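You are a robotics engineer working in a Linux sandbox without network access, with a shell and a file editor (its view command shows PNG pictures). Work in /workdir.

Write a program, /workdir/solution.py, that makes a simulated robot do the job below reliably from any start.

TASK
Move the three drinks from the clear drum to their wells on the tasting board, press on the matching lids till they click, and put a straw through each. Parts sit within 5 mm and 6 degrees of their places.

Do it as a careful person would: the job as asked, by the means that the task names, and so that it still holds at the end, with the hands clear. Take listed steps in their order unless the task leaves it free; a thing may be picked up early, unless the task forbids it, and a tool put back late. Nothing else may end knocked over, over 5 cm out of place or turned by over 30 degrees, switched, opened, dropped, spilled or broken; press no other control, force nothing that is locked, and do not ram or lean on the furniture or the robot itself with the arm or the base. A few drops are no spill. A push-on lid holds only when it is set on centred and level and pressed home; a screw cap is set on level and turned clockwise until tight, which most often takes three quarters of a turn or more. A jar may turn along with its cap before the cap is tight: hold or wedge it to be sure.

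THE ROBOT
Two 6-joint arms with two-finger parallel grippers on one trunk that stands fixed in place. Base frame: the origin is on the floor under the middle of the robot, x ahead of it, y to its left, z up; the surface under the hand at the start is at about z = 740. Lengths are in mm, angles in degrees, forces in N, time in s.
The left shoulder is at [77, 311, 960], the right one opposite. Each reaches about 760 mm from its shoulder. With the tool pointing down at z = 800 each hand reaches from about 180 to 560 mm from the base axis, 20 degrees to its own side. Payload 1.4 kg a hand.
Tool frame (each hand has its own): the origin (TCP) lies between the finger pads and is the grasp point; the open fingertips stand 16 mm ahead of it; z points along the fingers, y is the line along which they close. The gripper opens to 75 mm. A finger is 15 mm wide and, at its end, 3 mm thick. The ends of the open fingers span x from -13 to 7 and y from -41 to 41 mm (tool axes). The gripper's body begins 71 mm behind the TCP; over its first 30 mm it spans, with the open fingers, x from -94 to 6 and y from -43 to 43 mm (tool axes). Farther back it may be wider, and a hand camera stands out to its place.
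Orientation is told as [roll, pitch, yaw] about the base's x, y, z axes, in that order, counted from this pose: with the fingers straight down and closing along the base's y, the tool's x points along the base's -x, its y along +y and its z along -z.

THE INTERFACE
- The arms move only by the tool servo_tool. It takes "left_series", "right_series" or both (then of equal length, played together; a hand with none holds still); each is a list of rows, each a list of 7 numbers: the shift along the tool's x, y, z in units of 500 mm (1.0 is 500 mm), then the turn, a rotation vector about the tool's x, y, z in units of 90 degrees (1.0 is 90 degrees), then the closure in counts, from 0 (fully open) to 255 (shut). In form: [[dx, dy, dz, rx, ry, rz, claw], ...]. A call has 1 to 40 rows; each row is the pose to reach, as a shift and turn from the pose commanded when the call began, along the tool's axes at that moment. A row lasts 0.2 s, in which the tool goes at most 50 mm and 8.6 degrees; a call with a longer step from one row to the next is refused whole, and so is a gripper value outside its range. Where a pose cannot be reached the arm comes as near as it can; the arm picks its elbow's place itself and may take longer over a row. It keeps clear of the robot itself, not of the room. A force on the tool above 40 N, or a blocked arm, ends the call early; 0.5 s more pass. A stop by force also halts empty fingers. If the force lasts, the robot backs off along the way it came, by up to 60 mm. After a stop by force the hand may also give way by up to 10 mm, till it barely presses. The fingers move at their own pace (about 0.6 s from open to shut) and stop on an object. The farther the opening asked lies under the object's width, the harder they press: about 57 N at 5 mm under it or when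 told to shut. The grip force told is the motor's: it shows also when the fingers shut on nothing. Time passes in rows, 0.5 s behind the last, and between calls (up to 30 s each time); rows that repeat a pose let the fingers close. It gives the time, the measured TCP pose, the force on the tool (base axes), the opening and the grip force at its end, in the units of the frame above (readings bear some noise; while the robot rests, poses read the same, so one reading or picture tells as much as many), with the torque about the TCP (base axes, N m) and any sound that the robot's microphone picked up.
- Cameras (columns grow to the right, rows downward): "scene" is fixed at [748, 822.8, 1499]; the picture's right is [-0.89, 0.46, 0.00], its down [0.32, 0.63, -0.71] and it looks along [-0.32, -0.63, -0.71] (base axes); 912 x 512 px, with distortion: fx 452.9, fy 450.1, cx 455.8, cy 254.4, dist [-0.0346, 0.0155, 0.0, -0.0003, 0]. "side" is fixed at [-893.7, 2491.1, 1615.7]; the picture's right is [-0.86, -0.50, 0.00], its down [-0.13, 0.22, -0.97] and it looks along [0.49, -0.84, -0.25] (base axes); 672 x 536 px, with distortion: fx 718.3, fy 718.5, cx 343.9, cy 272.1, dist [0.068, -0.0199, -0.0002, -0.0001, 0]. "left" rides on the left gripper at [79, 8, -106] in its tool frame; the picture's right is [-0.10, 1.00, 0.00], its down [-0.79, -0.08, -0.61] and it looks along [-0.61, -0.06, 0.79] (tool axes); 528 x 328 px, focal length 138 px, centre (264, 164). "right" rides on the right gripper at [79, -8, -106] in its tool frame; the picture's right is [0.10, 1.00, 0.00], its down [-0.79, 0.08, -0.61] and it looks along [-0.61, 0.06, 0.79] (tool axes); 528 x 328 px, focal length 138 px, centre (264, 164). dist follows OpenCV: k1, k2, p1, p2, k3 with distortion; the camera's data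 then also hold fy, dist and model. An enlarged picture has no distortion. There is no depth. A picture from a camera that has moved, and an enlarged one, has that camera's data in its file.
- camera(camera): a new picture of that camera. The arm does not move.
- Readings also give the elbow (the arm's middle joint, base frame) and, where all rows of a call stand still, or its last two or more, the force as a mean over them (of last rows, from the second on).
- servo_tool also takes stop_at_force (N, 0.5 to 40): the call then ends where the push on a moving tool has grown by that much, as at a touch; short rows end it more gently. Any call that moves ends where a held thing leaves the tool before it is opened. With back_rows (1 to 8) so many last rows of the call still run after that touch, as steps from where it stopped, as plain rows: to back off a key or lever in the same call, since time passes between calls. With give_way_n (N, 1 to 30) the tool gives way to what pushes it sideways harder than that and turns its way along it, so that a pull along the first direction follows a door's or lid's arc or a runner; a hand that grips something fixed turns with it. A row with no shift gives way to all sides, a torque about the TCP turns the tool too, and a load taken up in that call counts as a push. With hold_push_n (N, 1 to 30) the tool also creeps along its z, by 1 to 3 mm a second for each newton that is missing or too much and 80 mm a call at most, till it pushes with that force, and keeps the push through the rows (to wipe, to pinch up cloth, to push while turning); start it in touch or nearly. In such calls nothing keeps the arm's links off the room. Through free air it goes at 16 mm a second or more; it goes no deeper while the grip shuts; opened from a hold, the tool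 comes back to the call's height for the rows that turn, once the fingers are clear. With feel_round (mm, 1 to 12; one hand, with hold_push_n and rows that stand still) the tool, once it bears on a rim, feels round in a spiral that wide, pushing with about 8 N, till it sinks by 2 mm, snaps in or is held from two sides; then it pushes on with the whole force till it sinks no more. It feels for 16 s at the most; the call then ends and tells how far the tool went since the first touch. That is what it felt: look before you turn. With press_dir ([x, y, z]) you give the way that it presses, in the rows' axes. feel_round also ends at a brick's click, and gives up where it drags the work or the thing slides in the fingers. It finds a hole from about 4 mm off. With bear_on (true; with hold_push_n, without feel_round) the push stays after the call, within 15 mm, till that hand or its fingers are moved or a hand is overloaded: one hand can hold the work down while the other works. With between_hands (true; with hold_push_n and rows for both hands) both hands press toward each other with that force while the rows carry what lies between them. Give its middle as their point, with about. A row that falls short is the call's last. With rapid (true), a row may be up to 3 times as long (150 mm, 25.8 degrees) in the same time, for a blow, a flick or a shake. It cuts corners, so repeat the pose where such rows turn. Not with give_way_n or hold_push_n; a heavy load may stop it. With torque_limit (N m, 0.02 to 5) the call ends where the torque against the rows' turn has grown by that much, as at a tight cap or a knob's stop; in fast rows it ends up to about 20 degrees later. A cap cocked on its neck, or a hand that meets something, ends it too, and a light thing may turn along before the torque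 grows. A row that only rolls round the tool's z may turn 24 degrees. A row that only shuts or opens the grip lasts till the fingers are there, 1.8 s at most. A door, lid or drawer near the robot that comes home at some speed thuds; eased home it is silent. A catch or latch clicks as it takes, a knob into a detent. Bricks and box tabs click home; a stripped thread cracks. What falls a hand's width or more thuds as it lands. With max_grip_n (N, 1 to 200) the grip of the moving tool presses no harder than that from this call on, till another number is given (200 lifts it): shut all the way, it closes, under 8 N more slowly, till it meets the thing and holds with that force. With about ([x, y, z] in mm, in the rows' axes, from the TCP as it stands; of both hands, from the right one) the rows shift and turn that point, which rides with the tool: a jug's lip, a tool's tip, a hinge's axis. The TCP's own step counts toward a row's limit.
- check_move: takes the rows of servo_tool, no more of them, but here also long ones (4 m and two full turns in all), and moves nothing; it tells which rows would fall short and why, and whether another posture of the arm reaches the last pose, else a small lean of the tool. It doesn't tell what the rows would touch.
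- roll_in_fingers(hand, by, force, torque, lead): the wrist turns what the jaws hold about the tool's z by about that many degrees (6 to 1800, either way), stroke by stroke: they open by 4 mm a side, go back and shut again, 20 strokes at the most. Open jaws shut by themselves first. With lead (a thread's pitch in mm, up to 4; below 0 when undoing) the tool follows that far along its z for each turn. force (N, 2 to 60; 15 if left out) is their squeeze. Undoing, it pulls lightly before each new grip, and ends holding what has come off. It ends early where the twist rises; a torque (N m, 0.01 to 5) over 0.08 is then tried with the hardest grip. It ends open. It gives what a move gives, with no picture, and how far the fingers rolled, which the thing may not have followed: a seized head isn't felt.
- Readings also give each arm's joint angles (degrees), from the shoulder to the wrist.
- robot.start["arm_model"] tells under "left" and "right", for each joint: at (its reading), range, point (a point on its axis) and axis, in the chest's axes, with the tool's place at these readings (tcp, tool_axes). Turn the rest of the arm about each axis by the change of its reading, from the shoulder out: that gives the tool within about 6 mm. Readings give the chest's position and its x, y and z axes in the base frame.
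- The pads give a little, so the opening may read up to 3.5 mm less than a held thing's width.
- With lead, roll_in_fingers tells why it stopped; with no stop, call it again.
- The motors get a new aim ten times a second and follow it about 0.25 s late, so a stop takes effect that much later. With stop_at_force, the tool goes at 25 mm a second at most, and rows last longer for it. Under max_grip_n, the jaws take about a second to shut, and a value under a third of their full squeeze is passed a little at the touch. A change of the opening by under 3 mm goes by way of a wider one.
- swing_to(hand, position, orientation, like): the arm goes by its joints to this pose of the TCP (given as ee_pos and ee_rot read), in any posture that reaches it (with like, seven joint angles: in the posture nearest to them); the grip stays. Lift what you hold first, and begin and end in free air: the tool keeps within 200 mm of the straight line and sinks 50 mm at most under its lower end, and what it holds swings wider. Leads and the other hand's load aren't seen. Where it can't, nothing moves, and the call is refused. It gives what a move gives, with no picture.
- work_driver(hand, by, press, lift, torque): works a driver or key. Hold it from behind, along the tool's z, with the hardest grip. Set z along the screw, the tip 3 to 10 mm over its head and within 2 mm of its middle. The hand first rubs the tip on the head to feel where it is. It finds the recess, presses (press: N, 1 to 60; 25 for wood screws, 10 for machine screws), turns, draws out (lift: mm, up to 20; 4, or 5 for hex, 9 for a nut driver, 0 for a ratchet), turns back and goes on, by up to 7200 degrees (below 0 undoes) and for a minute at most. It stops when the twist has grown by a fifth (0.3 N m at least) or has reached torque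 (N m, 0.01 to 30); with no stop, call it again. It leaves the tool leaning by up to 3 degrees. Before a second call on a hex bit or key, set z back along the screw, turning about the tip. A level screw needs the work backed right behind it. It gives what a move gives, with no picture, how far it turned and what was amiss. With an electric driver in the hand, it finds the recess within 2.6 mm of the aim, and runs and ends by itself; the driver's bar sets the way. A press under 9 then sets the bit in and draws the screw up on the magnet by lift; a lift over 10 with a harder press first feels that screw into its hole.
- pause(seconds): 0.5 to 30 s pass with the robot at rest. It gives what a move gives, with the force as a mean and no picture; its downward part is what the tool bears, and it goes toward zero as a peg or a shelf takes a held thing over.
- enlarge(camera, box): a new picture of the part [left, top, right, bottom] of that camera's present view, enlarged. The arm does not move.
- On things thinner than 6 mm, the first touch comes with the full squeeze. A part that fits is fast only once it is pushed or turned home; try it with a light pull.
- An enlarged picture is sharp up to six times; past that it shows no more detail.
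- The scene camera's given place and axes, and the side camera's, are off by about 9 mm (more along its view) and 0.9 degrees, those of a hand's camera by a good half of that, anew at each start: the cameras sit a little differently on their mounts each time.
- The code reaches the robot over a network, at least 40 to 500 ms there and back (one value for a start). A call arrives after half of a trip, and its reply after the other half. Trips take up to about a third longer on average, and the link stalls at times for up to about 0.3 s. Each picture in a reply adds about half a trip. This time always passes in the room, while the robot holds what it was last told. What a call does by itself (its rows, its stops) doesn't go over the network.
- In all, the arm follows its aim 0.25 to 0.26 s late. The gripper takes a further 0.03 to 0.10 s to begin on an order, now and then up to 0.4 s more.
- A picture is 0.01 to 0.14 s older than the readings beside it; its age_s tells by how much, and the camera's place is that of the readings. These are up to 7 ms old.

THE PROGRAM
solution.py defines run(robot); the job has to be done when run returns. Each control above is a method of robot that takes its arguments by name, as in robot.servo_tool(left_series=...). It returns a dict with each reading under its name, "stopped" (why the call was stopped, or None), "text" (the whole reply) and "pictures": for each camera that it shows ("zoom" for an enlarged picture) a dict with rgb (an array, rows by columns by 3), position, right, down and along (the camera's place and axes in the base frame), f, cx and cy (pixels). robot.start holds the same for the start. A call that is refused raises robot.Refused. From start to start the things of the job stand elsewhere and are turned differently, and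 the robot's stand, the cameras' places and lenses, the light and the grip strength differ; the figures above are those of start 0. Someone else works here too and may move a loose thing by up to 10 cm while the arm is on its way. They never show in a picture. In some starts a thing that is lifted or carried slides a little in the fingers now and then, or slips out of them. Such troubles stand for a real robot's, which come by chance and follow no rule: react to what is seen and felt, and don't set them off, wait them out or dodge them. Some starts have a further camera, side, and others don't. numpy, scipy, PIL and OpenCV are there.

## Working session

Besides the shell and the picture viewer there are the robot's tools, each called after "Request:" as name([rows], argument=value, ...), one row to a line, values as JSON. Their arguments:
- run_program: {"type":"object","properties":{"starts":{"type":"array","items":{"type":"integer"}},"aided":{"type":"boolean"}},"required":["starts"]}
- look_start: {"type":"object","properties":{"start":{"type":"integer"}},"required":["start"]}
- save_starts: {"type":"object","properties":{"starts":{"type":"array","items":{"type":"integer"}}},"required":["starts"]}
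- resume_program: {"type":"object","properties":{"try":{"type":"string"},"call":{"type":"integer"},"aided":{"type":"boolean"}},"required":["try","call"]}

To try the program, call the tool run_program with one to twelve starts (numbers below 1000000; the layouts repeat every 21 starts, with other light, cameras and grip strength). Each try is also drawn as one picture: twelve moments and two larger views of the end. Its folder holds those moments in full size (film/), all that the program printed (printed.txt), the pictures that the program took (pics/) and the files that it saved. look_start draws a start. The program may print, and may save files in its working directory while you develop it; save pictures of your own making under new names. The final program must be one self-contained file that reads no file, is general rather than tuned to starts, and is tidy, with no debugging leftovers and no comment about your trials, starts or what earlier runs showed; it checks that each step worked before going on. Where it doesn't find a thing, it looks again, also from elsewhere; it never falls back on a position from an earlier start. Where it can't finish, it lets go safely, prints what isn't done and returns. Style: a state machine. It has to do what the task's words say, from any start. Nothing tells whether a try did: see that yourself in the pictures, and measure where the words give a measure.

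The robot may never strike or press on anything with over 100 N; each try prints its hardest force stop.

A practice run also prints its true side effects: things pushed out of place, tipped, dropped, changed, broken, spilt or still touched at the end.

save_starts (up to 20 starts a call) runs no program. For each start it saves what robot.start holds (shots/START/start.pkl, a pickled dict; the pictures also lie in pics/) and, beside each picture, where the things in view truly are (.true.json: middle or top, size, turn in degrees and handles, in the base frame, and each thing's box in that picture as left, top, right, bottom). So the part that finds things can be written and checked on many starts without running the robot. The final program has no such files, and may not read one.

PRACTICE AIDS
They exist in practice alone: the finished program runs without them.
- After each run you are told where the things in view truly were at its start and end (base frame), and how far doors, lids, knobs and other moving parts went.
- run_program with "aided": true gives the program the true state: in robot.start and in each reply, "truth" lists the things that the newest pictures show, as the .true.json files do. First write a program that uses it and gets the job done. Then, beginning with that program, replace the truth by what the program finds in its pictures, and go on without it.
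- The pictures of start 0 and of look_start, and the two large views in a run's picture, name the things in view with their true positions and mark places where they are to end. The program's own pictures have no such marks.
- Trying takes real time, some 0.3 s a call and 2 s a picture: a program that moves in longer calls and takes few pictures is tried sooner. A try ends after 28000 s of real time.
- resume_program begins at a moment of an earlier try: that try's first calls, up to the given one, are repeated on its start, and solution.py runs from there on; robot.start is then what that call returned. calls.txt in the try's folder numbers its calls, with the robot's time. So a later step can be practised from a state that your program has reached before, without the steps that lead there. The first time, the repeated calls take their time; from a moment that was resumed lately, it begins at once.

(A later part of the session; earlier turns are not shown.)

```bash
cd /workdir && ls . src dev && wc -l src/* && cat build.sh sum.sh && cat src/p1_base.py
```

```text
.:
__pycache__
build.sh
dev
mont.py
pics
runs
shots
solution.py
src
start0
sum.sh

dev:
a1.py
a10.py
a2.py
a3.py
a4.py
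a5.py
a6.py
a7.py
a8.py
a9.py
b1.py
b2.py
b3.py
c1.py
cal.pkl
cal_008_start11.pkl
cal_008_start30.pkl
cal_008_start39.pkl
col.py
core0.py
d1.py
d2.py
d3.py
d4.py
d5.py
d6.py
e1.py
e2.py
e3.py
e4.py
e5.py
e6.py
ed.py
ef.py
g1.py
geo.py
geo2.py
hooks.py
kin.py
kin0.py
leaf0.npy
leaf1.npy
leaf10.npy
leaf11.npy
leaf12.npy
leaf13.npy
leaf14.npy
leaf15.npy
leaf16.npy
leaf17.npy
leaf18.npy
leaf19.npy
leaf2.npy
leaf20.npy
leaf3.npy
leaf4.npy
leaf5.npy
leaf6.npy
leaf7.npy
leaf8.npy
leaf9.npy
pl1.py
pl2.py
rp.py
s1.py
s2.py
t1.py
t2.py
trace.py
u.py
w1.py
x1.py
x2.py
x3.py
x4.py
x5.py

src:
p1_base.py
p2_view.py
p3_arm.py
p4_scene.py
p5_plan.py
p6_job.py
  209 src/p1_base.py
  208 src/p2_view.py
  219 src/p3_arm.py
  256 src/p4_scene.py
  162 src/p5_plan.py
  223 src/p6_job.py
 1277 total
#!/bin/bash
cd /workdir
if [ "$1" = final ]; then cat src/p[1-6]*.py | grep -v '#DEV' > solution.py; else cat src/p[1-6]*.py dev/trace.py > solution.py; fi
python3 -m py_compile solution.py && wc -l solution.py
#!/bin/bash
for d in /workdir/runs/$1_*; do echo "== $(basename $d): $(grep -c . $d/trace.txt) lines; $(grep '^REACH' $d/trace.txt | sed -E 's/.* ([a-z]+)->([a-z])[a-z]* (.)[a-z]* tilt ([0-9]+).*cost ([0-9.]+) final (.).*/\1-\2 \3\4 \5\6/' | sed 's/T$//; s/F$/*/; s/cup-/c/; s/lid-/l/; s/straw-/s/' | tr '\n' '|')"
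grep -E 'TEXT|PRINT' $d/trace.txt | grep -v 'heard: snap$' | cut -c1-260; done
"""Sets up the tasting board: cups into their wells, lids pressed on, a straw through each.

Lengths are in mm, angles in degrees, forces in N. A pose is a 4 x 4 matrix.
"""
import collections
import itertools

import cv2
import numpy as np
from scipy.ndimage import gaussian_filter1d

TABLE = 740.0
COLOURS = ("red", "orange", "green")
DRINKS = dict(zip(COLOURS, ("cola", "orange", "lime")))
SIDES = {"left": 1, "right": -1}
UP = np.array([0.0, 0.0, 1.0])

# Sizes of the parts. A part's frame has its origin in the middle of its underside.
BOARD_HALF, BOARD_TOP, WELL_FLOOR = (135.0, 50.0), 30.0, 8.0
WELLS = {colour: np.array([85.0 * (k - 1), 8.0, WELL_FLOOR]) for k, colour in enumerate(COLOURS)}
BLOCK_HALF, BLOCK_TOP = (70.0, 25.0), 50.0
BLOCK_HOLES = [np.array([x, 0.0, 6.0]) for x in (-45.0, 0.0, 45.0)]
CUP_TOP, LID_TOP, LID_FLANGE, STRAW_LENGTH = 86.0, 20.0, 7.5, 140.0
SLEEVE = (24.37, 33.2), (28.26, 75.6)  # radius and height of the edges of a cup's coloured band
LID_SEAT, STRAW_SEAT = 81.0, 4.0
DRUM_FLOOR, DRUM_RADIUS, DRUM_LOW, DRUM_HIGH = 14.0, 122.5, 50.0, 125.0
LEAFLET_HALF, LEAFLET_LENGTH, LEAFLET_LEAN = 210.0, 297.0, 27.0
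WALLS = np.array([370.0, 420.0])  # beside and behind the table, in the frame of the straws' block
FULL_OPENING = 75.0
WANDER = np.array([0.8, 0.8, 0.8, 0.2, 0.2, 0.2])


# ---------------------------------------------------------------- geometry

def rotation(vector):
    return cv2.Rodrigues(np.radians(np.asarray(vector, float)))[0]


def turn_of(matrix):
    """The rotation vector of a rotation or a pose."""
    m = matrix[:3, :3]
    axis = np.array([m[2, 1] - m[1, 2], m[0, 2] - m[2, 0], m[1, 0] - m[0, 1]]) / 2
    sine = np.linalg.norm(axis)
    return axis * np.degrees(np.arctan2(sine, (np.trace(m) - 1) / 2)) / max(sine, 1e-12)


def pose(place=(0, 0, 0), turn=(0, 0, 0)):
    out = np.eye(4)
    out[:3, :3], out[:3, 3] = rotation(turn), place
    return out


def inverse(a):
    out = np.eye(4)
    out[:3, :3], out[:3, 3] = a[:3, :3].T, -a[:3, :3].T @ a[:3, 3]
    return out


def carry(a, points):
    """The points of frame a, given in the frame that a stands in."""
    return np.asarray(points) @ a[:3, :3].T + a[:3, 3]


def shifted(a, by):
    out = a.copy()
    out[:3, 3] += by
    return out


def lean_of(a):
    """The angle between a frame's z axis and the vertical."""
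    return float(np.degrees(np.arccos(np.clip(a[2, 2], -1, 1))))


def tool_pose(place, yaw, tilt, point=(0, 0, 0)):
    """The tool with its own point at a place, its fingers tilted outward and closing level."""
    out = pose(turn=(0, 0, yaw)) @ pose(turn=(0, 180 - tilt, 0))
    return shifted(out, np.asarray(place) - carry(out, point))


def ramp(values, zero, one):
    return np.clip((values - zero) / (one - zero), 0, 1)


def wrap(angle):
    return (angle + 180) % 360 - 180


def grid(*ticks):
    return np.array(list(itertools.product(*ticks)), float)


def level_offsets(reach, step):
    ticks = np.arange(-round(reach / step), round(reach / step) + 1) * step
    offsets = grid(ticks, ticks, [0])
    return offsets[np.linalg.norm(offsets, axis=1) <= reach + step / 2]


def circles(*rings, count=64):
    """Points on circles round the z axis, each given as (radius, height)."""
    angle = np.linspace(0, 2 * np.pi, count, endpoint=False)
    return np.vstack([np.c_[r * np.cos(angle), r * np.sin(angle), np.full(count, z)] for r, z in rings])


def box_points(half, top):
    return grid(np.linspace(-half[0], half[0], 12), (-half[1], half[1]), (0, top))


def corner_gap(*excess):
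    """Signed distance to a solid, from the signed distances to its faces."""
    excess = np.array(excess)
    return np.linalg.norm(np.maximum(excess, 0), axis=0) + np.minimum(excess.max(0), 0)


def box_gap(p, half, top):
    return corner_gap(abs(p[..., 0]) - half[0], abs(p[..., 1]) - half[1], abs(p[..., 2] - top / 2) - top / 2)


def cone_gap(p, radii, heights):
    return corner_gap(np.hypot(p[..., 0], p[..., 1]) - np.interp(p[..., 2], heights, radii),
                      np.maximum(heights[0] - p[..., 2], p[..., 2] - heights[1]))


def drum_gap(p):
    wall = abs(np.hypot(p[..., 0], p[..., 1]) - DRUM_RADIUS) - 3
    return np.minimum.reduce([cone_gap(p, (128, 128), (0, DRUM_FLOOR)),
                              corner_gap(wall, p[..., 2] - DRUM_LOW),
                              corner_gap(wall, p[..., 2] - DRUM_HIGH, -p[..., 0] - 5)])


def leaflet_gap(p):
    q = p @ rotation((0, LEAFLET_LEAN, 0))
    return corner_gap(-q[..., 0], abs(q[..., 1]) - LEAFLET_HALF, q[..., 2] - LEAFLET_LENGTH, p[..., 0] - 195)


# For each kind of thing: the signed distance to it, and its convex parts with their hues.
GAPS = {
    "board": lambda p: box_gap(p, BOARD_HALF, BOARD_TOP),
    "block": lambda p: box_gap(p, BLOCK_HALF, BLOCK_TOP),
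    "cup": lambda p: cone_gap(p, (21, 30), (0, CUP_TOP)),
    "lid": lambda p: np.minimum(cone_gap(p, (32.5, 32.5), (0, LID_FLANGE)), cone_gap(p, (16.7, 16.7), (0, LID_TOP))),
    "straw": lambda p: cone_gap(p, (3.5, 3.5), (0, STRAW_LENGTH)),
    "drum": drum_gap,
    "leaflet": leaflet_gap,
}
PARTS = {
    "board": [(circles((32, BOARD_TOP - WELL_FLOOR)) + WELLS[c], c) for c in COLOURS]
             + [(box_points(BOARD_HALF, BOARD_TOP), "wood")],
    "block": [(box_points(BLOCK_HALF, BLOCK_TOP), "wood")],
    "cup": [(circles(*SLEEVE), None)],
    "lid": [(circles((32.5, 0), (32.5, 5.4), (31, LID_FLANGE)), None),
            (circles((16.8, LID_FLANGE), (16.7, LID_TOP)), None)],
    "straw": [(circles((3.5, 0), (3.5, STRAW_LENGTH), count=16), "black")],
}
# Points that show a hue (weight above 0) or lack it (below 0) from any side, and the turns to try.
PRINTS = {"red": [(183, 88), (397, 41), (318, 72), (181, 208), (305, 226), (263, 42)],
          "green": [(240, 107), (321, 41), (373, 92), (242, 228), (381, 225), (186, 42)],
          "wood": [(211, 98), (345, 82), (211, 218), (342, 226), (75, 115), (200, 245)]}
MARKS = {
    "board": [(circles((28.5, BOARD_TOP - WELL_FLOOR), count=6) + WELLS[c], c, 0.4) for c in ("red", "green")]
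             + [(grid((-126, -42, 42, 126), (-41, 41), [BOARD_TOP]), "wood", 0.5),
                (grid((-100, 0, 100), (-75, 75), [15]), "wood", -0.5)],
    "block": [(grid((-62, -22, 22, 62), (-18, 18), [45]), "wood", 0.6),
              (np.vstack([grid((-45, 45), (-55, 55), [25]), grid((-100, 100), [0], [25])]), "wood", -0.6),
              (grid((-45, 0, 45), [0], (90, 130)), "grey", 0.5),
              (grid((-67, -22, 22, 67), [0], [120]), "grey", -0.5)],
    "cup": [(circles((24, 42), (26, 68), count=10), None, 1.3), (circles((46, 55), count=10), None, -1.3)],
    "lid": [(circles((12, LID_TOP), (28, 6), (29, 4), count=10), None, 1), (circles((41, 3), count=10), None, -1)],
    "straw": [(grid([0], [0], (70, 100, 130)), "grey", 1), (circles((14, 110), count=6), "grey", -1)],
    "drum": [(circles((127, 6), count=40), "grey", 2), (circles((141, 2), (112, DRUM_FLOOR), count=40), "grey", -2)],
    "leaflet": [(np.array([(0, LEAFLET_HALF - u, LEAFLET_LENGTH - v) for u, v in spots]) @ rotation((0, -LEAFLET_LEAN, 0)),
                 hue, 0.4) for hue, spots in PRINTS.items()],
}
TURNS = {"board": np.arange(0, 360, 6), "block": np.arange(-180, 0, 7.5), "leaflet": np.arange(-75, 76, 3)}
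# The height at which a loose part is gripped, and the point of the tool that goes there.
GRIP_HEIGHT = {"cup": CUP_TOP, "lid": 15.0, "straw": 127.0}
GRIP_POINT = {"cup": (-4, 0, -6), "lid": (2, 0, 10), "straw": (-1, 0, 4)}


def fingertip(opening, side):
    """The corners of a finger's end, in the tool's frame."""
    corners = [(6.5, 14, 2.6), (5.9, 15.4, 2.6), (4.5, 16, 2.6), (-5, 16, 2.6), (-6.5, 15, 2.6), (6.5, -8, 6.6), (-26, -8, 5.7)]
    return np.array([(x, side * (opening / 2 + y), z) for x, z, thick in corners for y in (0.1, thick)])


def hand_balls(opening, hand):
    """Balls (x, y, z, radius) that fill the hand, in the tool's frame. The last four are its camera."""
    balls = []
    for z in (14.5, 9, 3, -3, -10, -18, -27, -37, -48, -60):
        radius = np.interp(z, (-52, -8, 16), (12, 3.3, 1.3))
        back = np.interp(z, (-48, -36, -24, -8, 16), (-96, -59, -42, -26, -6.5))
        for x in np.linspace(back + radius, 6.5 - radius, 3 if z > 5 else 5):
            balls += [(x, side * (opening / 2 + radius), z, radius) for side in (-1, 1)]
    balls += [(x, y, -81, 18) for x in (-79, -56, -32, -9) for y in (-36, -12, 12, 36)]
    balls += [(-45, 0, z, 33) for z in (-115, -145, -175)]
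    balls += [(-70, -43, -170, 42), (-95, 0, -170, 42), (-70, 43, -170, 42)]
    return np.array(balls + [(0, 0, -120, 14), (28, 0, -120, 14), (56, 5 * hand, -120, 14), (88, 9 * hand, -120, 20)])


class Thing:
    """A thing of the scene. Its pose is kept in the world, or in the tool that holds it."""

    def __init__(self, kind, name, colour=None):
        self.kind, self.name, self.colour = kind, name, colour
        self.parts = [(points, hue or colour) for points, hue in PARTS.get(kind, [])]
        self.marks = [(points, hue or colour, weight) for points, hue, weight in MARKS.get(kind, [])]
        self.pivot = UP * GRIP_HEIGHT.get(kind, 0)
        self.anchor = None
        self.holder = None
```

```bash
cd /workdir && cat src/p2_view.py
```

```text
# ---------------------------------------------------------------- pictures

CELL = 4.0


def white_of(rgb):
    """The colour of the light surfaces that fill most of a wide picture."""
    pixels = rgb[::3, ::3].reshape(-1, 3).astype(np.float32)
    high = pixels.max(1)
    pale = pixels[(pixels.min(1) > 0.55 * high) & (high < 250) & (high > 70)]
    if len(pale) < 100:
        return np.full(3, 200, np.float32)
    return np.median(pale[pale.sum(1) >= np.percentile(pale.sum(1), 60)], axis=0)


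def sample(image, spots):
    """The image's values at picture coordinates of any shape."""
    x = np.clip(spots[..., 0] - 0.5, 0, image.shape[1] - 1.001)
    y = np.clip(spots[..., 1] - 0.5, 0, image.shape[0] - 1.001)
    i, j = y.astype(int), x.astype(int)
    a, b = (y - i, x - j) if image.ndim == 2 else ((y - i)[..., None], (x - j)[..., None])
    return ((1 - a) * ((1 - b) * image[i, j] + b * image[i, j + 1])
            + a * ((1 - b) * image[i + 1, j] + b * image[i + 1, j + 1]))


class View:
    """One picture, with a map for each hue that tells how well each pixel fits it."""

    def __init__(self, camera, picture, balls):
        self.camera, self.stance, self.balls = camera, camera.stance(), balls
        self.focal, self.centre = picture["f"], np.array([picture["cx"], picture["cy"]])
        self.rgb = np.asarray(picture["rgb"], np.float32) / camera.white
        self.light = self.rgb ** 1.8
        self.size = np.array(self.rgb.shape[1::-1])
        hue, saturation, value = cv2.split(cv2.cvtColor(cv2.GaussianBlur(self.rgb, (0, 0), 0.7), cv2.COLOR_RGB2HSV))
        hue = (hue + 90) % 360 - 90
        coloured = ramp(saturation * value, 0.04, 0.09)
        wood = ramp(saturation, 0.25, 0.42) * ramp(abs(hue - 35), 21, 14) * ramp(saturation * value, 0.08, 0.16)
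        self.maps = {
            "red": ramp(saturation, 0.18, 0.42) * ramp(abs(hue), 22, 14) * coloured,
            "green": ramp(saturation, 0.12, 0.35) * ramp(abs(hue - 125), 62, 42) * coloured,
            "orange": wood * (0.4 + 0.6 * ramp(saturation, 0.58, 0.82) * ramp(value, 0.4, 0.62)),
            "wood": wood,
            "black": ramp(value, 0.42, 0.14),
            "grey": ramp(value, 0.75, 0.4),
        }

    def project(self, points):
        """Picture coordinates of points given in the camera's frame."""
        return points[..., :2] / np.maximum(points[..., 2:], 1) * self.focal + self.centre

    def shows(self, spots, margin=2):
        return np.all((spots > margin) & (spots < self.size - margin), axis=-1)

    def votes(self, thing, origin, size, turns, taken):
        """How well the thing's marks fit on a grid of places that begins at origin, for each turn."""
        back = inverse(self.stance())
        lens = np.array([(self.focal, 0, self.centre[0] - 0.5), (0, self.focal, self.centre[1] - 0.5), (0, 0, 1)])
        out = np.zeros((len(turns), *size), np.float32)
        for points, hue, weight in thing.marks:
            image = self.maps[hue].copy()
            for corners, other in taken:
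                corners = carry(back, corners)
                if (other == hue or {other, hue} == {"wood", "orange"}) and corners[:, 2].min() > 20:
                    cv2.fillConvexPoly(image, cv2.convexHull(self.project(corners).astype(np.int32)), 0)
            image *= weight / len(points)
            for layer, turn in zip(out, turns):
                for point in carry(back, carry(pose(origin, UP * turn), points)):
                    warp = lens @ np.c_[back[:3, 1] * CELL, back[:3, 0] * CELL, point]
                    layer += cv2.warpPerspective(image, warp, size[::-1], flags=cv2.INTER_LINEAR | cv2.WARP_INVERSE_MAP)
        return np.maximum(out, 0)


class Outline:
    """Points on the edges that a thing shows in a view, with their outward normals."""

    def __init__(self, view, thing, seen_as):
        self.view, self.seen_as = view, seen_as
        pieces = [piece for piece in (self._piece(points, hue) for points, hue in thing.parts) if piece]
        self.points, self.normals, self.hues = np.zeros((0, 3)), np.zeros((0, 2)), np.zeros(0, "U8")
        for points, normals, hue, hull in pieces:
            spots = view.project(carry(seen_as, points))
            keep = np.ones(len(points), bool)
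            for _, _, other_hue, other in pieces:
                if other is not hull and other_hue == hue:
                    keep &= [cv2.pointPolygonTest(other, tuple(spot), True) < -1.5 for spot in spots.tolist()]
            self._add(points[keep], normals[keep], hue)
        if thing.kind == "cup" and pieces:
            self._add(*self._brim(), thing.colour)
        self.scale = view.focal / max(np.median(carry(seen_as, self.points)[:, 2]), 40) if pieces else 1.0

    def _add(self, points, normals, hue):
        self.points, self.normals = np.vstack([self.points, points]), np.vstack([self.normals, normals])
        self.hues = np.r_[self.hues, np.full(len(points), hue)]

    def _brim(self):
        """The near upper edge of a cup's sleeve, which tells how the cup leans."""
        points = circles(SLEEVE[1], count=72)
        rays = inverse(self.seen_as)[:3, 3] - points
        points = points[(rays * points)[:, :2].sum(1) > 0.35 * SLEEVE[1][0] * np.linalg.norm(rays, axis=1)]
        runs = np.subtract(*(self.view.project(carry(self.seen_as @ pose(turn=UP * turn), points)) for turn in (1, -1)))
        return points, np.c_[runs[:, 1], -runs[:, 0]] / (np.linalg.norm(runs, axis=1)[:, None] + 1e-9)

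    def _piece(self, points, hue, count=90):
        points = points[carry(self.seen_as, points)[:, 2] > 20]
        if len(points) < 4:
            return None
        spots = self.view.project(carry(self.seen_as, points)).astype(np.float32)
        order = cv2.convexHull(spots, returnPoints=False)[:, 0]
        corners, hull = points[order], spots[order]
        sides, runs = np.roll(corners, -1, 0) - corners, np.roll(hull, -1, 0) - hull
        ends = np.r_[0, np.cumsum(np.linalg.norm(sides, axis=1) ** 0.75)]
        along = np.interp((np.arange(count) + 0.5) / count * ends[-1], ends, np.arange(len(ends)))
        side = along.astype(int)
        normals = np.c_[runs[side, 1], -runs[side, 0]] / (np.linalg.norm(runs[side], axis=1)[:, None] + 1e-9)
        return corners[side] + sides[side] * (along - side)[:, None], normals, hue, hull

    def keep(self, which):
        self.points, self.normals, self.hues = self.points[which], self.normals[which], self.hues[which]

    def spots(self, shifts=np.zeros(3)):
        """Where the points lie in the picture, after each of the shifts along the camera's axes."""
        return self.view.project(carry(self.seen_as, self.points) + shifts[..., None, :])

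    def _fits(self, spots):
        """How well the pixels at spots (..., point, 2) fit their points' hues."""
        out = np.zeros(spots.shape[:-1])
        for hue in set(self.hues):
            out[..., self.hues == hue] = sample(self.view.maps[hue], spots[..., self.hues == hue, :])
        return out

    def scores(self, shifts, width):
        """For each shift, how clearly the thing's hue lies inside the outline and not outside."""
        if not len(self.points):
            return np.zeros(len(shifts))
        spots, step = self.spots(shifts), self.normals * max(width * self.scale, 1.3)
        return ((self._fits(spots - step) - self._fits(spots + step)) * self.view.shows(spots)).mean(-1)

    def edges(self, shift, span):
        """The edge found near each point, within span pixels, and whether there is one."""
        steps = np.arange(-span - 3, span + 3.1, 0.25)
        rows = np.arange(len(self.points))
        lines = self.spots(shift) + steps[:, None, None] * self.normals
        fall = -4 * gaussian_filter1d(self._fits(lines), 3, axis=0, order=1, mode="nearest")
        rough = np.argmax(fall * np.maximum(1 - 0.6 * (steps / span) ** 2, 0)[:, None], axis=0)
        colours = sample(self.view.light, lines) @ np.array([[0.3, 0.3, 0.1], [0.59, -0.3, 0.1], [0.11, 0, -0.2]])
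        change = colours[np.minimum(rough + 6, len(steps) - 1), rows] - colours[np.maximum(rough - 6, 0), rows]
        slope = (gaussian_filter1d(colours, 2.5, axis=0, order=1, mode="nearest") * change).sum(-1)
        slope *= abs(steps[:, None] - steps[rough]) <= 2.25
        weight = np.maximum(slope - 0.7 * slope.max(0), 0) + 1e-12
        found = self.spots(shift) + self.normals * (steps @ weight / weight.sum(0))[:, None]
        return found, (fall[rough, rows] > 0.05) & self.view.shows(found, 3)


# ---------------------------------------------------------------- estimation

class Belief:
    """A joint Gaussian over named blocks of numbers: poses of things, errors of arms and cameras."""

    def __init__(self):
        self.mean, self.cov, self.slots = np.zeros(0), np.zeros((0, 0)), {}

    def reset(self, key, spread):
        if key not in self.slots:
            self.slots[key] = len(self.mean) + np.arange(len(spread))
            self.mean, self.cov = np.pad(self.mean, (0, len(spread))), np.pad(self.cov, (0, len(spread)))
        self.fade(key, 0, spread)

    def fade(self, key, keep, spread):
        """Keeps a share of what is known about a block and adds fresh doubt."""
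        slot = self.slots[key]
        self.mean[slot] *= keep
        self.cov[slot] *= keep
        self.cov[:, slot] *= keep
        self.cov[slot, slot] += np.square(spread)

    def copy(self):
        return self.mean.copy(), self.cov.copy(), dict(self.slots)

    def restore(self, saved):
        self.mean, self.cov, self.slots = (part.copy() for part in saved)

    def get(self, key, mean=None):
        return (self.mean if mean is None else mean)[self.slots[key]]

    def pose(self, key, mean=None):
        values = self.get(key, mean)
        return pose(values[:3], values[3:])

    def slopes(self, function, mean, keys):
        """How the pose that function gives moves, as a twist in its outer frame, with these blocks."""
        back, out = inverse(function(mean)), np.zeros((6, len(mean)))
        for k in np.unique(np.concatenate([self.slots[key] for key in keys])):
            nudged = mean.copy()
            nudged[k] += 0.01
            step = function(nudged) @ back
            out[:, k] = np.r_[step[:3, 3], step[2, 1], step[0, 2], step[1, 0]] / 0.01
        return out

    def updated(self, slopes, information, evidence):
        """Mean, covariance and surprise after a measurement of a twist, given in information form."""
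        cross = self.cov @ slopes.T
        gain = np.linalg.inv(np.eye(6) + information @ slopes @ cross)
        pull = gain @ evidence
        cov = self.cov - cross @ gain @ information @ cross.T
        return self.mean + cross @ pull, (cov + cov.T) / 2, float(pull @ slopes @ cross @ pull)
```

```bash
cd /workdir && cat src/p3_arm.py
```

```text
# ---------------------------------------------------------------- arms

LINKS = np.array([(60, 300, 960), (20, 0, 0), (0, 0, 264), (-60, 0, 245), (0, 0, 74), (0, 0, 0), (44, 0, 166.3)])
AXES = np.eye(3)[[2, 1, 1, 1, 0, 2]]
# The joints' ranges for planning, and for the aims: an aim beyond its range would shift the commanded pose.
LIMITS = np.array([(-135, -80, 28, -84, -80, -112), (135, 110, 166, 84, 80, 112)], float)
AIM_LIMITS = np.array([(-146, -86, 22, -86.7, -86, -116), (146, 116, 173, 86.7, 86, 116)])
STIFFNESS = np.radians([80e3, 80e3, 80e3, 10e3, 10e3, 10e3])
# How far a joint's aim leads it against its friction: when it bears nothing, and more for each N m on it.
FRICTION, FRICTION_PER_LOAD, LEAD_PER_LOAD = np.array([0.45, 0.55, 0.5, 1.25, 1.05, 0.85]), 0.135, -0.045
# A tap of one row begins to move a joint at a multiple of its friction, and moves it by a share of the rest.
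TAP_ONSET, TAP_GAIN = 1.5, 0.6
# How far a joint truly lies from its reading for each N m of weight on it.
SAG = np.array([0, 0.07, 0.2, 0.2, 0, 0])
MASSES = (0, 1.5, 1.0, 0.45, 0.4, 0.7)


class Trouble(Exception):
    """A step did not go as planned."""


def link_poses(side, joints):
    """The frames of the six joints and, last, of the tool."""
    out = [np.eye(4)]
    for link, turn in zip(LINKS * (1, side, 1), [*(AXES * np.asarray(joints)[:, None]), (0, 0, 0)]):
        out.append(out[-1] @ pose(link, turn))
    return np.array(out[1:])


def joints_for(side, tools):
    """The joint angles for tool poses; a pose out of reach gives an elbow angle beyond its limit."""
    wrist = tools[..., :3, 3] - tools[..., :3, :3] @ LINKS[6] - LINKS[0] * (1, side, 1)
    yaw = np.arctan2(wrist[..., 1], wrist[..., 0])
    cos, sin = np.cos(yaw)[..., None], np.sin(yaw)[..., None]
    out, across = cos * tools[..., 0, :] + sin * tools[..., 1, :], cos * tools[..., 1, :] - sin * tools[..., 0, :]
    pitch = np.arctan2(out[..., 2], tools[..., 2, 2]) % (2 * np.pi)
    offset, upper, fore, hand = np.linalg.norm(LINKS[1:5], axis=1)
    x = np.hypot(wrist[..., 0], wrist[..., 1]) - offset - hand * np.sin(pitch)
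    z = wrist[..., 2] - hand * np.cos(pitch)
    bend = np.arccos(np.clip((x * x + z * z - upper ** 2 - fore ** 2) / (2 * upper * fore), -1, 1))
    shoulder = np.arctan2(x, z) - np.arctan2(fore * np.sin(bend), upper + fore * np.cos(bend))
    elbow = bend - np.arctan2(LINKS[3, 0], LINKS[3, 2])
    return np.degrees(np.stack([yaw, shoulder, elbow, pitch - shoulder - elbow,
                                -np.arcsin(np.clip(across[..., 2], -1, 1)),
                                np.arctan2(across[..., 0], across[..., 1])], axis=-1))


def joint_room(joints):
    return np.minimum(joints - LIMITS[0], LIMITS[1] - joints).min(-1)


def levers(links, point):
    """How a point that rides on the arm moves for each radian of each joint."""
    return np.cross(np.einsum("kij,kj->ki", links[:6, :3, :3], AXES), point - links[:6, :3, 3])


def loads(links):
    """The torque, in N m, that the arm's weight puts on each joint."""
    middles = (links[:-1, :3, 3] + links[1:, :3, 3]) / 2
    return -0.00981 * sum(mass * levers(links, middles[k])[:, 2] * (np.arange(6) <= k) for k, mass in enumerate(MASSES))


class Arm:
    """Drives one soft arm and keeps the estimate of where its tool truly is."""

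    def __init__(self, robot, name, belief):
        self.robot, self.name, self.side, self.belief = robot, name, SIDES[name], belief
        spreads = {"base": [6, 6, 5, 0.3, 0.3, 0.3], "zero": [1.4] * 6, "sag": [0, 0.05, 0.1, 0.2, 0.2, 0],
                   "wander": WANDER}
        self.keys = [(name, part) for part in spreads]
        for part, spread in spreads.items():
            belief.reset((name, part), spread)
        self.joints = np.zeros(6)
        self.read(robot.start)
        self.aim = self.joints.copy()
        self.extra_lead, self.extra_tap = np.zeros((2, 6)), np.zeros((2, 6))  # learnt, for each way of each joint
        self.claw = 0.0
        self.weight = 0.0
        self.clicked = False

    def read(self, reply):
        roll, pitch, yaw = reply[self.name + "_ee_rot"]
        told = pose(reply[self.name + "_ee_pos"], (0, 0, yaw))
        for turn in ((0, pitch, 0), (roll, 0, 0), (0, 180, 0)):
            told = told @ pose(turn=turn)
        dials = np.array(reply[self.name + "_joint angles"])[[0, 1, 3, 4, 5, 6]] - (0, 0, 0, 0, 90, 0)
        dials[[0, 4, 5]] *= -self.side
        joints = np.clip((joints_for(self.side, told) + dials) / 2, dials - 0.04, dials + 0.04)
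        keep = np.exp(-0.02 - np.linalg.norm(joints - self.joints) / 25)
        self.belief.fade((self.name, "wander"), keep, WANDER * np.sqrt(1 - keep ** 2))
        self.joints, self.links = joints, link_poses(self.side, joints)
        self.load = loads(self.links)
        self.opening = reply[self.name + "_grip_width"]
        self.reply = reply

    def stance(self):
        """A function that gives, from the belief's mean, the true pose of the tool as it stands now."""
        joints, load = self.joints, self.load
        base, zero, sag, wander = self.keys

        def tool(mean=None):
            true = joints + self.belief.get(zero, mean) + (SAG + self.belief.get(sag, mean)) * load
            return self.belief.pose(base, mean) @ link_poses(self.side, true)[-1] @ self.belief.pose(wander, mean)
        return tool

    def tool(self):
        return self.stance()()

    def solve(self, tools):
        """The readings at which the tool truly stands at these poses."""
        back = inverse(self.belief.pose(self.keys[0]))
        return joints_for(self.side, back @ tools) - joints_for(self.side, back @ self.tool()) + self.joints

    def send(self, aims, **options):
        """Plays joint aims as rows, halving the steps that are too long for a row."""
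        rows, waiting = [(self.aim, link_poses(self.side, self.aim)[-1])], list(np.clip(aims, *AIM_LIMITS))
        while waiting:
            tool = link_poses(self.side, waiting[0])[-1]
            step = inverse(rows[-1][1]) @ tool
            if np.linalg.norm(step[:3, 3]) > 49 or np.linalg.norm(turn_of(step)) > 8.4:
                waiting.insert(0, (waiting[0] + rows[-1][0]) / 2)
            else:
                rows.append((waiting.pop(0), tool))
        for first in range(0, len(rows) - 1, 40):
            batch = rows[first + 1:first + 41]
            steps = [inverse(rows[first][1]) @ tool for _, tool in batch]
            series = [np.r_[step[:3, 3] / 500, turn_of(step) / 90, self.claw].tolist() for step in steps]
            self.read(self.robot.servo_tool(**{self.name + "_series": series}, **options))
            self.aim = batch[-1][0]
            self.clicked |= any(sound in self.reply["text"] for sound in ("click", "snap"))
            if self.reply["stopped"]:
                self.aim = self.joints
                raise Trouble(f"the {self.name} arm stopped: {self.reply['stopped']}")

    def levers(self, point):
        return levers(self.links, carry(self.links[-1], point))

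    def resting(self, joints):
        """The aims that hold the joints unstrained at these readings, and the friction there."""
        links = link_poses(self.side, joints)
        load = loads(links)
        aims = joints + LEAD_PER_LOAD * load + self.weight * levers(links, links[-1, :3, 3])[:, 2] / STIFFNESS
        return aims, FRICTION + FRICTION_PER_LOAD * abs(load)

    def follow(self, path, free=True):
        """Takes the joints along a path of readings, leading each against its friction, and lets them rest."""
        aims, last, way, travel = [], self.joints, np.zeros(6), np.zeros(6)
        for joints in path:
            step = np.where(abs(joints - last) > 0.05, joints - last, 0)
            travel = np.where(step * way < 0, 0, travel) + abs(step)
            way = np.where(step != 0, np.sign(step), way)
            for place in [last + step] if aims else [last, last + step]:
                rest, friction = self.resting(place)
                aims.append(rest + way * (friction + np.where(way < 0, *self.extra_lead)))
            last = last + step
        self.send([*aims, aims[-1], aims[-1], self.resting(last)[0]])
        short = np.clip((last - self.joints) * way, -0.6, 0.6) * (travel > 0.8) * free
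        self.extra_lead = np.clip(self.extra_lead + 0.25 * short * [way < 0, way > 0], -0.6, 1)
        self.extra_tap *= np.where(travel > 3, 0.8, 1)

    def tap(self, step):
        """Moves joints by less than they would jump under a steady pull."""
        before, way = self.joints, np.sign(step)
        rest, friction = self.resting(before)
        self.send([rest, rest + way * (TAP_ONSET * friction + np.where(way < 0, *self.extra_tap)) + step / TAP_GAIN, rest])
        short = abs(step) - (self.joints - before) * way
        self.extra_tap = np.clip(self.extra_tap + short * [way < 0, way > 0], -1.5, 1.5)

    def glide(self, tool, free=True):
        """A straight, slow move."""
        start = self.tool()
        shift, turn = tool[:3, 3] - start[:3, 3], turn_of(inverse(start) @ tool)
        shares = np.linspace(0, 1, 2 + int(max(np.linalg.norm(shift) / 9, np.linalg.norm(turn) / 3)))[1:]
        self.follow(self.solve(np.array([shifted(start @ pose(turn=k * turn), k * shift) for k in shares])), free)

    def landing(self, point):
        """The matrix that takes an offset of a point to where the point lands if the shoulder alone lowers it."""
        swing = self.levers(point)[1]
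        return np.array([(1, 0, 0), (0, 1, 0), (*(-swing[:2] / swing[2]), 1)])

    def poise(self, tool, point, height):
        """Brings a point of the tool to a height from which the shoulder alone can lower it to its goal."""
        goal = self.solve(tool)
        links = link_poses(self.side, goal)
        goal[1] += np.degrees(height / levers(links, carry(links[-1], point))[1, 2])
        for count in range(9):
            step, effect = goal - self.joints, np.radians(self.levers(point)) @ self.landing(point)
            miss, fine = step @ effect, np.zeros(6)
            lean = np.hypot(step[1:4].sum() - miss[2] / effect[1, 2], step[4])
            if np.linalg.norm(miss) > 6 or lean > 1.3 + 0.3 * count:
                self.follow(np.linspace(self.joints, goal, 2 + int(abs(step).max() / 1.5))[1:])
                continue
            if abs(miss[2]) > 2.5:
                fine[1] = miss[2] / effect[1, 2]
            elif np.linalg.norm(miss[:2]) > 0.55:
                across = 0 if abs(miss @ effect[0]) > 2.2 * np.linalg.norm(effect[0]) else 4
                fine[[3, across]] = np.linalg.solve(effect[[3, across], :2].T, miss[:2])
                fine *= abs(fine) * np.linalg.norm(effect[:, :2], axis=1) > 0.3
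            if not fine.any():
                break
            self.tap(fine)

    def lower(self, point, depth):
        """Lowers a point of the tool by the shoulder alone, while friction holds the other joints."""
        step = np.eye(6)[1] * np.degrees(-depth / self.levers(point)[1, 2])
        self.follow(np.linspace(self.joints, self.joints + step, 2 + int(abs(depth) / 5))[1:], free=False)

    def press(self, force, point):
        """Pushes down on what a point of the tool already touches, and eases off again."""
        rest, friction = self.resting(self.joints)
        lead = -force * self.levers(point)[:, 2] / STIFFNESS
        shares = [0.15, 0.3, 0.45, 0.6, 0.8, 1, 1, 1, 0.6, 0.3]
        self.send([*(rest + friction * (0, 1, 0.4, 0, 0, 0) + share * lead for share in shares), rest])

    def grip(self, opening, force=200):
        self.claw = float(np.clip(255 * (1 - opening / FULL_OPENING), 0, 255))
        self.send([self.resting(self.joints)[0]] * (4 if opening else 8), max_grip_n=force)
```

```bash
cd /workdir && cat src/p4_scene.py
```

```text
# ---------------------------------------------------------------- the scene

def frame_of(place, right, down, along):
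    left, _, back = np.linalg.svd(np.array([right, down, along]).T)
    out = pose(place)
    out[:3, :3] = left @ back
    return out


class Camera:
    """A camera in the room or on a hand, with the estimate of how it truly sits."""

    def __init__(self, robot, name, belief, arm=None):
        picture = robot.start["pictures"][name]
        self.name, self.belief, self.arm = name, belief, arm
        self.white = white_of(picture["rgb"])
        self.size = np.array(picture["rgb"].shape[1::-1], float)
        self.focal, self.centre = picture["f"], np.array([picture["cx"], picture["cy"]])
        self.mount = frame_of(*(picture[key] for key in ("position", "right", "down", "along")))
        if arm:
            self.mount = inverse(arm.links[-1]) @ self.mount
        self.keys = [self, *(arm.keys if arm else [])]
        belief.reset(self, [4, 4, 7, 0.5, 0.5, 0.5] if arm else [9, 9, 16, 0.8, 0.8, 0.8])

    def stance(self):
        """A function that gives, from the belief's mean, the true pose of the camera as it stands now."""
        tool = self.arm.stance() if self.arm else lambda mean: np.eye(4)
        return lambda mean=None: tool(mean) @ self.mount @ self.belief.pose(self, mean)

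    def box_round(self, points):
        """The part of the picture that holds these points of the world."""
        seen = carry(inverse(self.stance()()), points).reshape(-1, 3)
        spots = np.clip(seen[:, :2] / np.maximum(seen[:, 2:], 20) * self.focal + self.centre, 0, self.size)
        half = self.size / 2 * np.clip(((np.ptp(spots, axis=0) + 18) / self.size).max(), 1 / 6, 1)
        middle = np.clip((spots.min(0) + spots.max(0)) / 2, half, self.size - half)
        return np.r_[middle - half, middle + half].round().tolist()


class Scene:
    """Finds the things on the table and keeps track of them, of the arms and of the cameras."""

    def __init__(self, robot):
        self.robot, self.belief = robot, Belief()
        self.arms = [Arm(robot, name, self.belief) for name in SIDES]
        self.cameras = {arm: Camera(robot, arm.name, self.belief, arm) for arm in self.arms}
        self.overhead = Camera(robot, "scene", self.belief)
        self.board, self.block, self.leaflet, self.drum = (Thing(kind, kind) for kind in ("board", "block", "leaflet", "drum"))
        self.cups = {colour: Thing("cup", DRINKS[colour] + " cup", colour) for colour in COLOURS}
        self.lids = {colour: Thing("lid", colour + " lid", colour) for colour in COLOURS}
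        self.straws = [Thing("straw", "straw") for _ in BLOCK_HOLES]
        plainest = ("green", "red", "orange")
        self.things = [self.board, self.block, *map(self.lids.get, plainest), self.leaflet, self.drum,
                       *map(self.cups.get, plainest), *self.straws]
        self.fingers = {arm: Thing("fingers", "fingers") for arm in self.arms}
        for arm, fingers in self.fingers.items():
            self.put(fingers, arm.tool(), np.zeros(6), arm)

    def put(self, thing, place, spread, holder=None):
        thing.holder, thing.anchor = holder, inverse(holder.tool()) @ place if holder else place
        self.belief.reset(thing, spread)

    def where(self, thing, mean=None):
        out = thing.anchor @ shifted(self.belief.pose(thing, mean), thing.pivot) @ pose(-thing.pivot)
        return thing.holder.stance()(mean) @ out if thing.holder else out

    def known(self, *but):
        return [thing for thing in self.things if thing.anchor is not None and thing not in but]

    def gap(self, thing, points):
        return GAPS[thing.kind](carry(inverse(self.where(thing)), points))

    def view(self, camera, points=None, picture=None):
        """A view of the camera, enlarged on some points if they are given."""
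        if picture is None:
            box = [0, 0, *camera.size.tolist()] if points is None else camera.box_round(points)
            picture = self.robot.enlarge(camera=camera.name, box=box)["pictures"]["zoom"]
        balls = []
        for arm in self.arms:
            local = hand_balls(arm.opening, arm.side)
            if arm is camera.arm:
                local = local[:-4]
            else:
                ends = carry(inverse(arm.links[-1]), arm.links[:5, :3, 3])
                local = np.vstack([local, np.c_[np.linspace(ends[:-1], ends[1:], 6).reshape(-1, 3), np.full(24, 45)]])
            balls.append((arm.stance(), local))
        return View(camera, picture, balls)

    def in_sight(self, view, thing, points):
        """Which points of a thing are hidden neither by the robot nor by another thing."""
        rays = view.stance()[:3, 3] - points
        lengths = np.linalg.norm(rays, axis=1, keepdims=True)
        rays /= lengths
        free = np.ones(len(points), bool)
        for tool, balls in view.balls if thing.kind != "fingers" else []:
            offsets = carry(tool(), balls[:, :3]) - points[:, None]
            along = np.clip(np.einsum("pbk,pk->pb", offsets, rays), 0, lengths)
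            free &= (np.linalg.norm(offsets - along[..., None] * rays[:, None], axis=-1) > balls[:, 3] + 2.5).all(1)
        steps = points[:, None] + rays[:, None] * np.minimum(np.arange(2, 240, 4.0), lengths)[..., None]
        for other in self.known(thing, self.drum):
            free &= (self.gap(other, steps) > 1.5).all(1)
        return free

    def relation(self, view, thing):
        """The thing's pose in the view's camera as a function of the belief, and the blocks it rests on."""
        keys = [thing, *view.camera.keys, *(thing.holder.keys if thing.holder else [])]
        return (lambda mean: inverse(view.stance(mean)) @ self.where(thing, mean)), keys

    def doubt(self, relation, keys):
        """The standard deviation, across the line of sight, of a place that a camera sees."""
        place = relation(self.belief.mean)[:3, 3]
        slopes = self.belief.slopes(relation, self.belief.mean, keys)
        moves = np.cross(slopes[:3].T + np.cross(slopes[3:].T, place), place / np.linalg.norm(place))
        return np.sqrt(np.linalg.eigvalsh(moves.T @ self.belief.cov @ moves)[-1])

    def fit(self, view, thing):
        """Fits the thing's outline in a view. Tells whether it is there, or None where the view cannot tell."""
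        relation, keys = self.relation(view, thing)

        def outline_at(mean):
            out = Outline(view, thing, relation(mean))
            out.keep(view.shows(out.spots(), 4) & (out.points[:, 2] > -6.5))
            out.keep(self.in_sight(view, thing, carry(self.where(thing), out.points)))
            return out if len(out.points) >= (45 if thing is self.board else 18 if thing.kind == "straw" else 28) else None

        mean = self.belief.mean
        outline = outline_at(mean)
        if outline is None or outline.scale < (0.55 if thing.kind == "straw" else 0.25):
            return None
        reach = np.clip(3 * self.doubt(relation, keys) + 2, 4, 50)
        offsets = level_offsets(reach, 1.2 if thing.kind == "fingers" else 2.2)
        sight = carry(outline.seen_as, outline.points).mean(0)
        shifts = offsets @ np.linalg.svd(sight[None])[2][::-1]
        scores = outline.scores(shifts, 1.2 if thing.kind == "fingers" else 2.5)
        best = np.argmax(scores * (1 - 0.3 * (offsets ** 2).sum(1) / reach ** 2))
        if scores[best] < 0.13:
            return False
        shift, noise = shifts[best], np.hypot(0.3, 0.12 * outline.scale)
        for span in (4, 2, 1.5):
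            edges, found = outline.edges(shift, max(2, span * outline.scale))
            slopes = self.belief.slopes(relation, mean, keys)
            for softness in (20 if span == 4 else 4, 3, 1.5):
                seen = carry(relation(mean), outline.points)
                misses = ((edges - view.project(seen)) * outline.normals).sum(1)
                pulls = np.c_[outline.normals, -(outline.normals * seen[:, :2]).sum(1) / seen[:, 2]] * view.focal / seen[:, 2:]
                rows = np.c_[pulls, np.cross(seen, pulls)]
                weights = found / (1 + (misses / noise / softness) ** 2) / noise ** 2 / 6
                information = rows.T @ (rows * weights[:, None])
                evidence = rows.T @ (weights * misses) + information @ slopes @ (mean - self.belief.mean)
                mean, cov, surprise = self.belief.updated(slopes, information, evidence)
            outline, shift = outline_at(mean) or outline, np.zeros(3)
        share = np.mean(found & (abs(misses) < 3 * noise))
        self.note(view, thing, outline, edges, found & (abs(misses) < 3 * noise), scores[best], share, surprise)  #DEV
        if share < 0.55 or surprise > 45:
            return False
        self.belief.mean, self.belief.cov = mean, cov
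        return True

    def discover(self, thing, views, near=None):
        """Seeks a thing all over the table, or near a place, and takes it as found if the views agree."""
        origin, size = (np.array([130, -720, TABLE]), (200, 380)) if near is None else (np.r_[near[:2] - 140, TABLE], (70, 70))
        places = origin + CELL * grid(range(size[0]), range(size[1]), [0]).reshape(*size, 3)
        others = self.known(thing)
        taken = [(carry(self.where(other), points), hue) for other in others for points, hue in other.parts]
        turns = TURNS.get(thing.kind, [0])
        total = np.zeros((len(turns), *size), np.float32)
        for view in views:
            middle = pose(places.mean((0, 1)))
            blur = 2 * self.doubt(lambda mean: inverse(view.stance(mean)) @ middle, view.camera.keys)
            disc = cv2.getStructuringElement(cv2.MORPH_ELLIPSE, (2 * int(min(blur, 36) / CELL) + 3,) * 2)
            votes = view.votes(thing, origin + UP * (7 if thing.kind == "cup" else 0), size, turns, taken)
            total += np.array([cv2.dilate(layer, disc) ** 2 + 0.2 * layer ** 2 for layer in votes])
        for other in others:
            if other is not self.drum and thing is not self.drum and not other.holder:
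                total *= self.gap(other, places + 5 * UP) > 12
        before = thing.anchor, thing.holder, self.belief.copy()
        for _ in range(4):
            turn, *cell = np.unravel_index(total.argmax(), total.shape)
            place = places[tuple(cell)]
            self.note_peak(thing, place, turns[turn], total.max())  #DEV
            if total.max() < 0.1:
                break
            if self.confirm(thing, pose(place, UP * turns[turn]), views, total.max()):
                return True
            thing.anchor, thing.holder = before[:2]
            self.belief.restore(before[2])
            total *= np.linalg.norm(places - place, axis=-1) > 35
        return False

    def confirm(self, thing, place, views, votes):
        """Sets a thing down at a place in the belief and tells whether the views bear that out."""
        if thing is self.drum:
            place[:3, :3] = (self.where(self.block) @ pose(turn=90 * UP))[:3, :3]
        if not thing.parts:
            self.put(thing, place, np.zeros(6))
            return votes > 0.3
        if thing.kind in GRIP_HEIGHT and self.drum.anchor is not None and self.gap(self.drum, place[:3, 3] + 5 * UP) < 0:
            place = shifted(place, UP * DRUM_FLOOR)
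        self.put(thing, place, [10, 10, 0.3, 0.1, 0.1, 4 if thing.kind in TURNS else 0])
        seen = []
        for view in views:
            self.loosen(view.camera)
            seen.append(self.fit(view, thing))
        self.note_seen(thing, seen)  #DEV
        return seen.count(True) >= max(1 + (len(views) > 3 and votes < 1.2), seen.count(False))

    def loosen(self, camera):
        """Makes room for what differs from one picture of a camera to another."""
        if camera.arm:
            self.belief.fade(camera.arm.keys[-1], 0, WANDER)
        else:
            self.belief.fade(camera, 1, [0.3, 0.3, 0.3, 0.01, 0.01, 0.01])

    def calibrate(self, arm):
        """Finds from the fingertips how the camera sits on the hand."""
        fingers = self.fingers[arm]
        fingers.parts = [(fingertip(arm.opening, side), "grey") for side in (-1, 1)]
        tips = np.vstack([points for points, _ in fingers.parts])
        self.belief.reset(fingers, [0.15] * 3 + [0.3] * 3)
        return self.fit(self.view(self.cameras[arm], carry(arm.tool(), tips * 1.3)), fingers)

    def extent(self, things):
        return np.vstack([carry(self.where(thing), points[::3]) for thing in things for points, _ in thing.parts])

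    def look(self, camera, things, points=None):
        """Fits things in a new picture of them, or of some points, and tells for each whether it is there."""
        view = self.view(camera, self.extent(things) if points is None else points)
        return self.track(view, things)

    def track(self, view, things):
        if not view.camera.arm:
            self.loosen(view.camera)
        for thing in things:
            self.belief.fade(thing, 1, [0.15, 0.15, 0.15, 0.1, 0.1, 0] if thing.holder else [0.15, 0.15, 0, 0, 0, 0])
        seen = {thing: self.fit(view, thing) for thing in things}
        standing = [seen[thing] for thing in things if not thing.holder]
        if view.camera.arm and standing.count(False) > max(1, standing.count(True)):
            self.belief.fade(view.camera.arm.keys[-1], 1, 5 * WANDER)
            seen.update({thing: self.fit(view, thing) for thing in things if not seen[thing]})
        return seen

    def review(self, arm):
        """Looks over the table and finds again what is not in its place. Returns the things that have moved."""
        things = [thing for thing in self.known() if thing.parts and not thing.holder and thing.kind != "straw"]
        views = [self.view(self.cameras[arm]), self.view(self.overhead, self.extent(things) + circles((100, 0), count=4)[:, None])]
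        seen = [self.track(view, things) for view in views]
        moved = []
        for thing in things:
            results = [result[thing] for result in seen]
            before = self.where(thing)
            if False in results and True not in results and self.discover(thing, views, before[:3, 3]):
                change = inverse(before) @ self.where(thing)
                if np.linalg.norm(change[:3, 3]) > 8 or thing.kind in TURNS and abs(turn_of(change)[2]) > 5:
                    moved.append(thing)
        return moved
```

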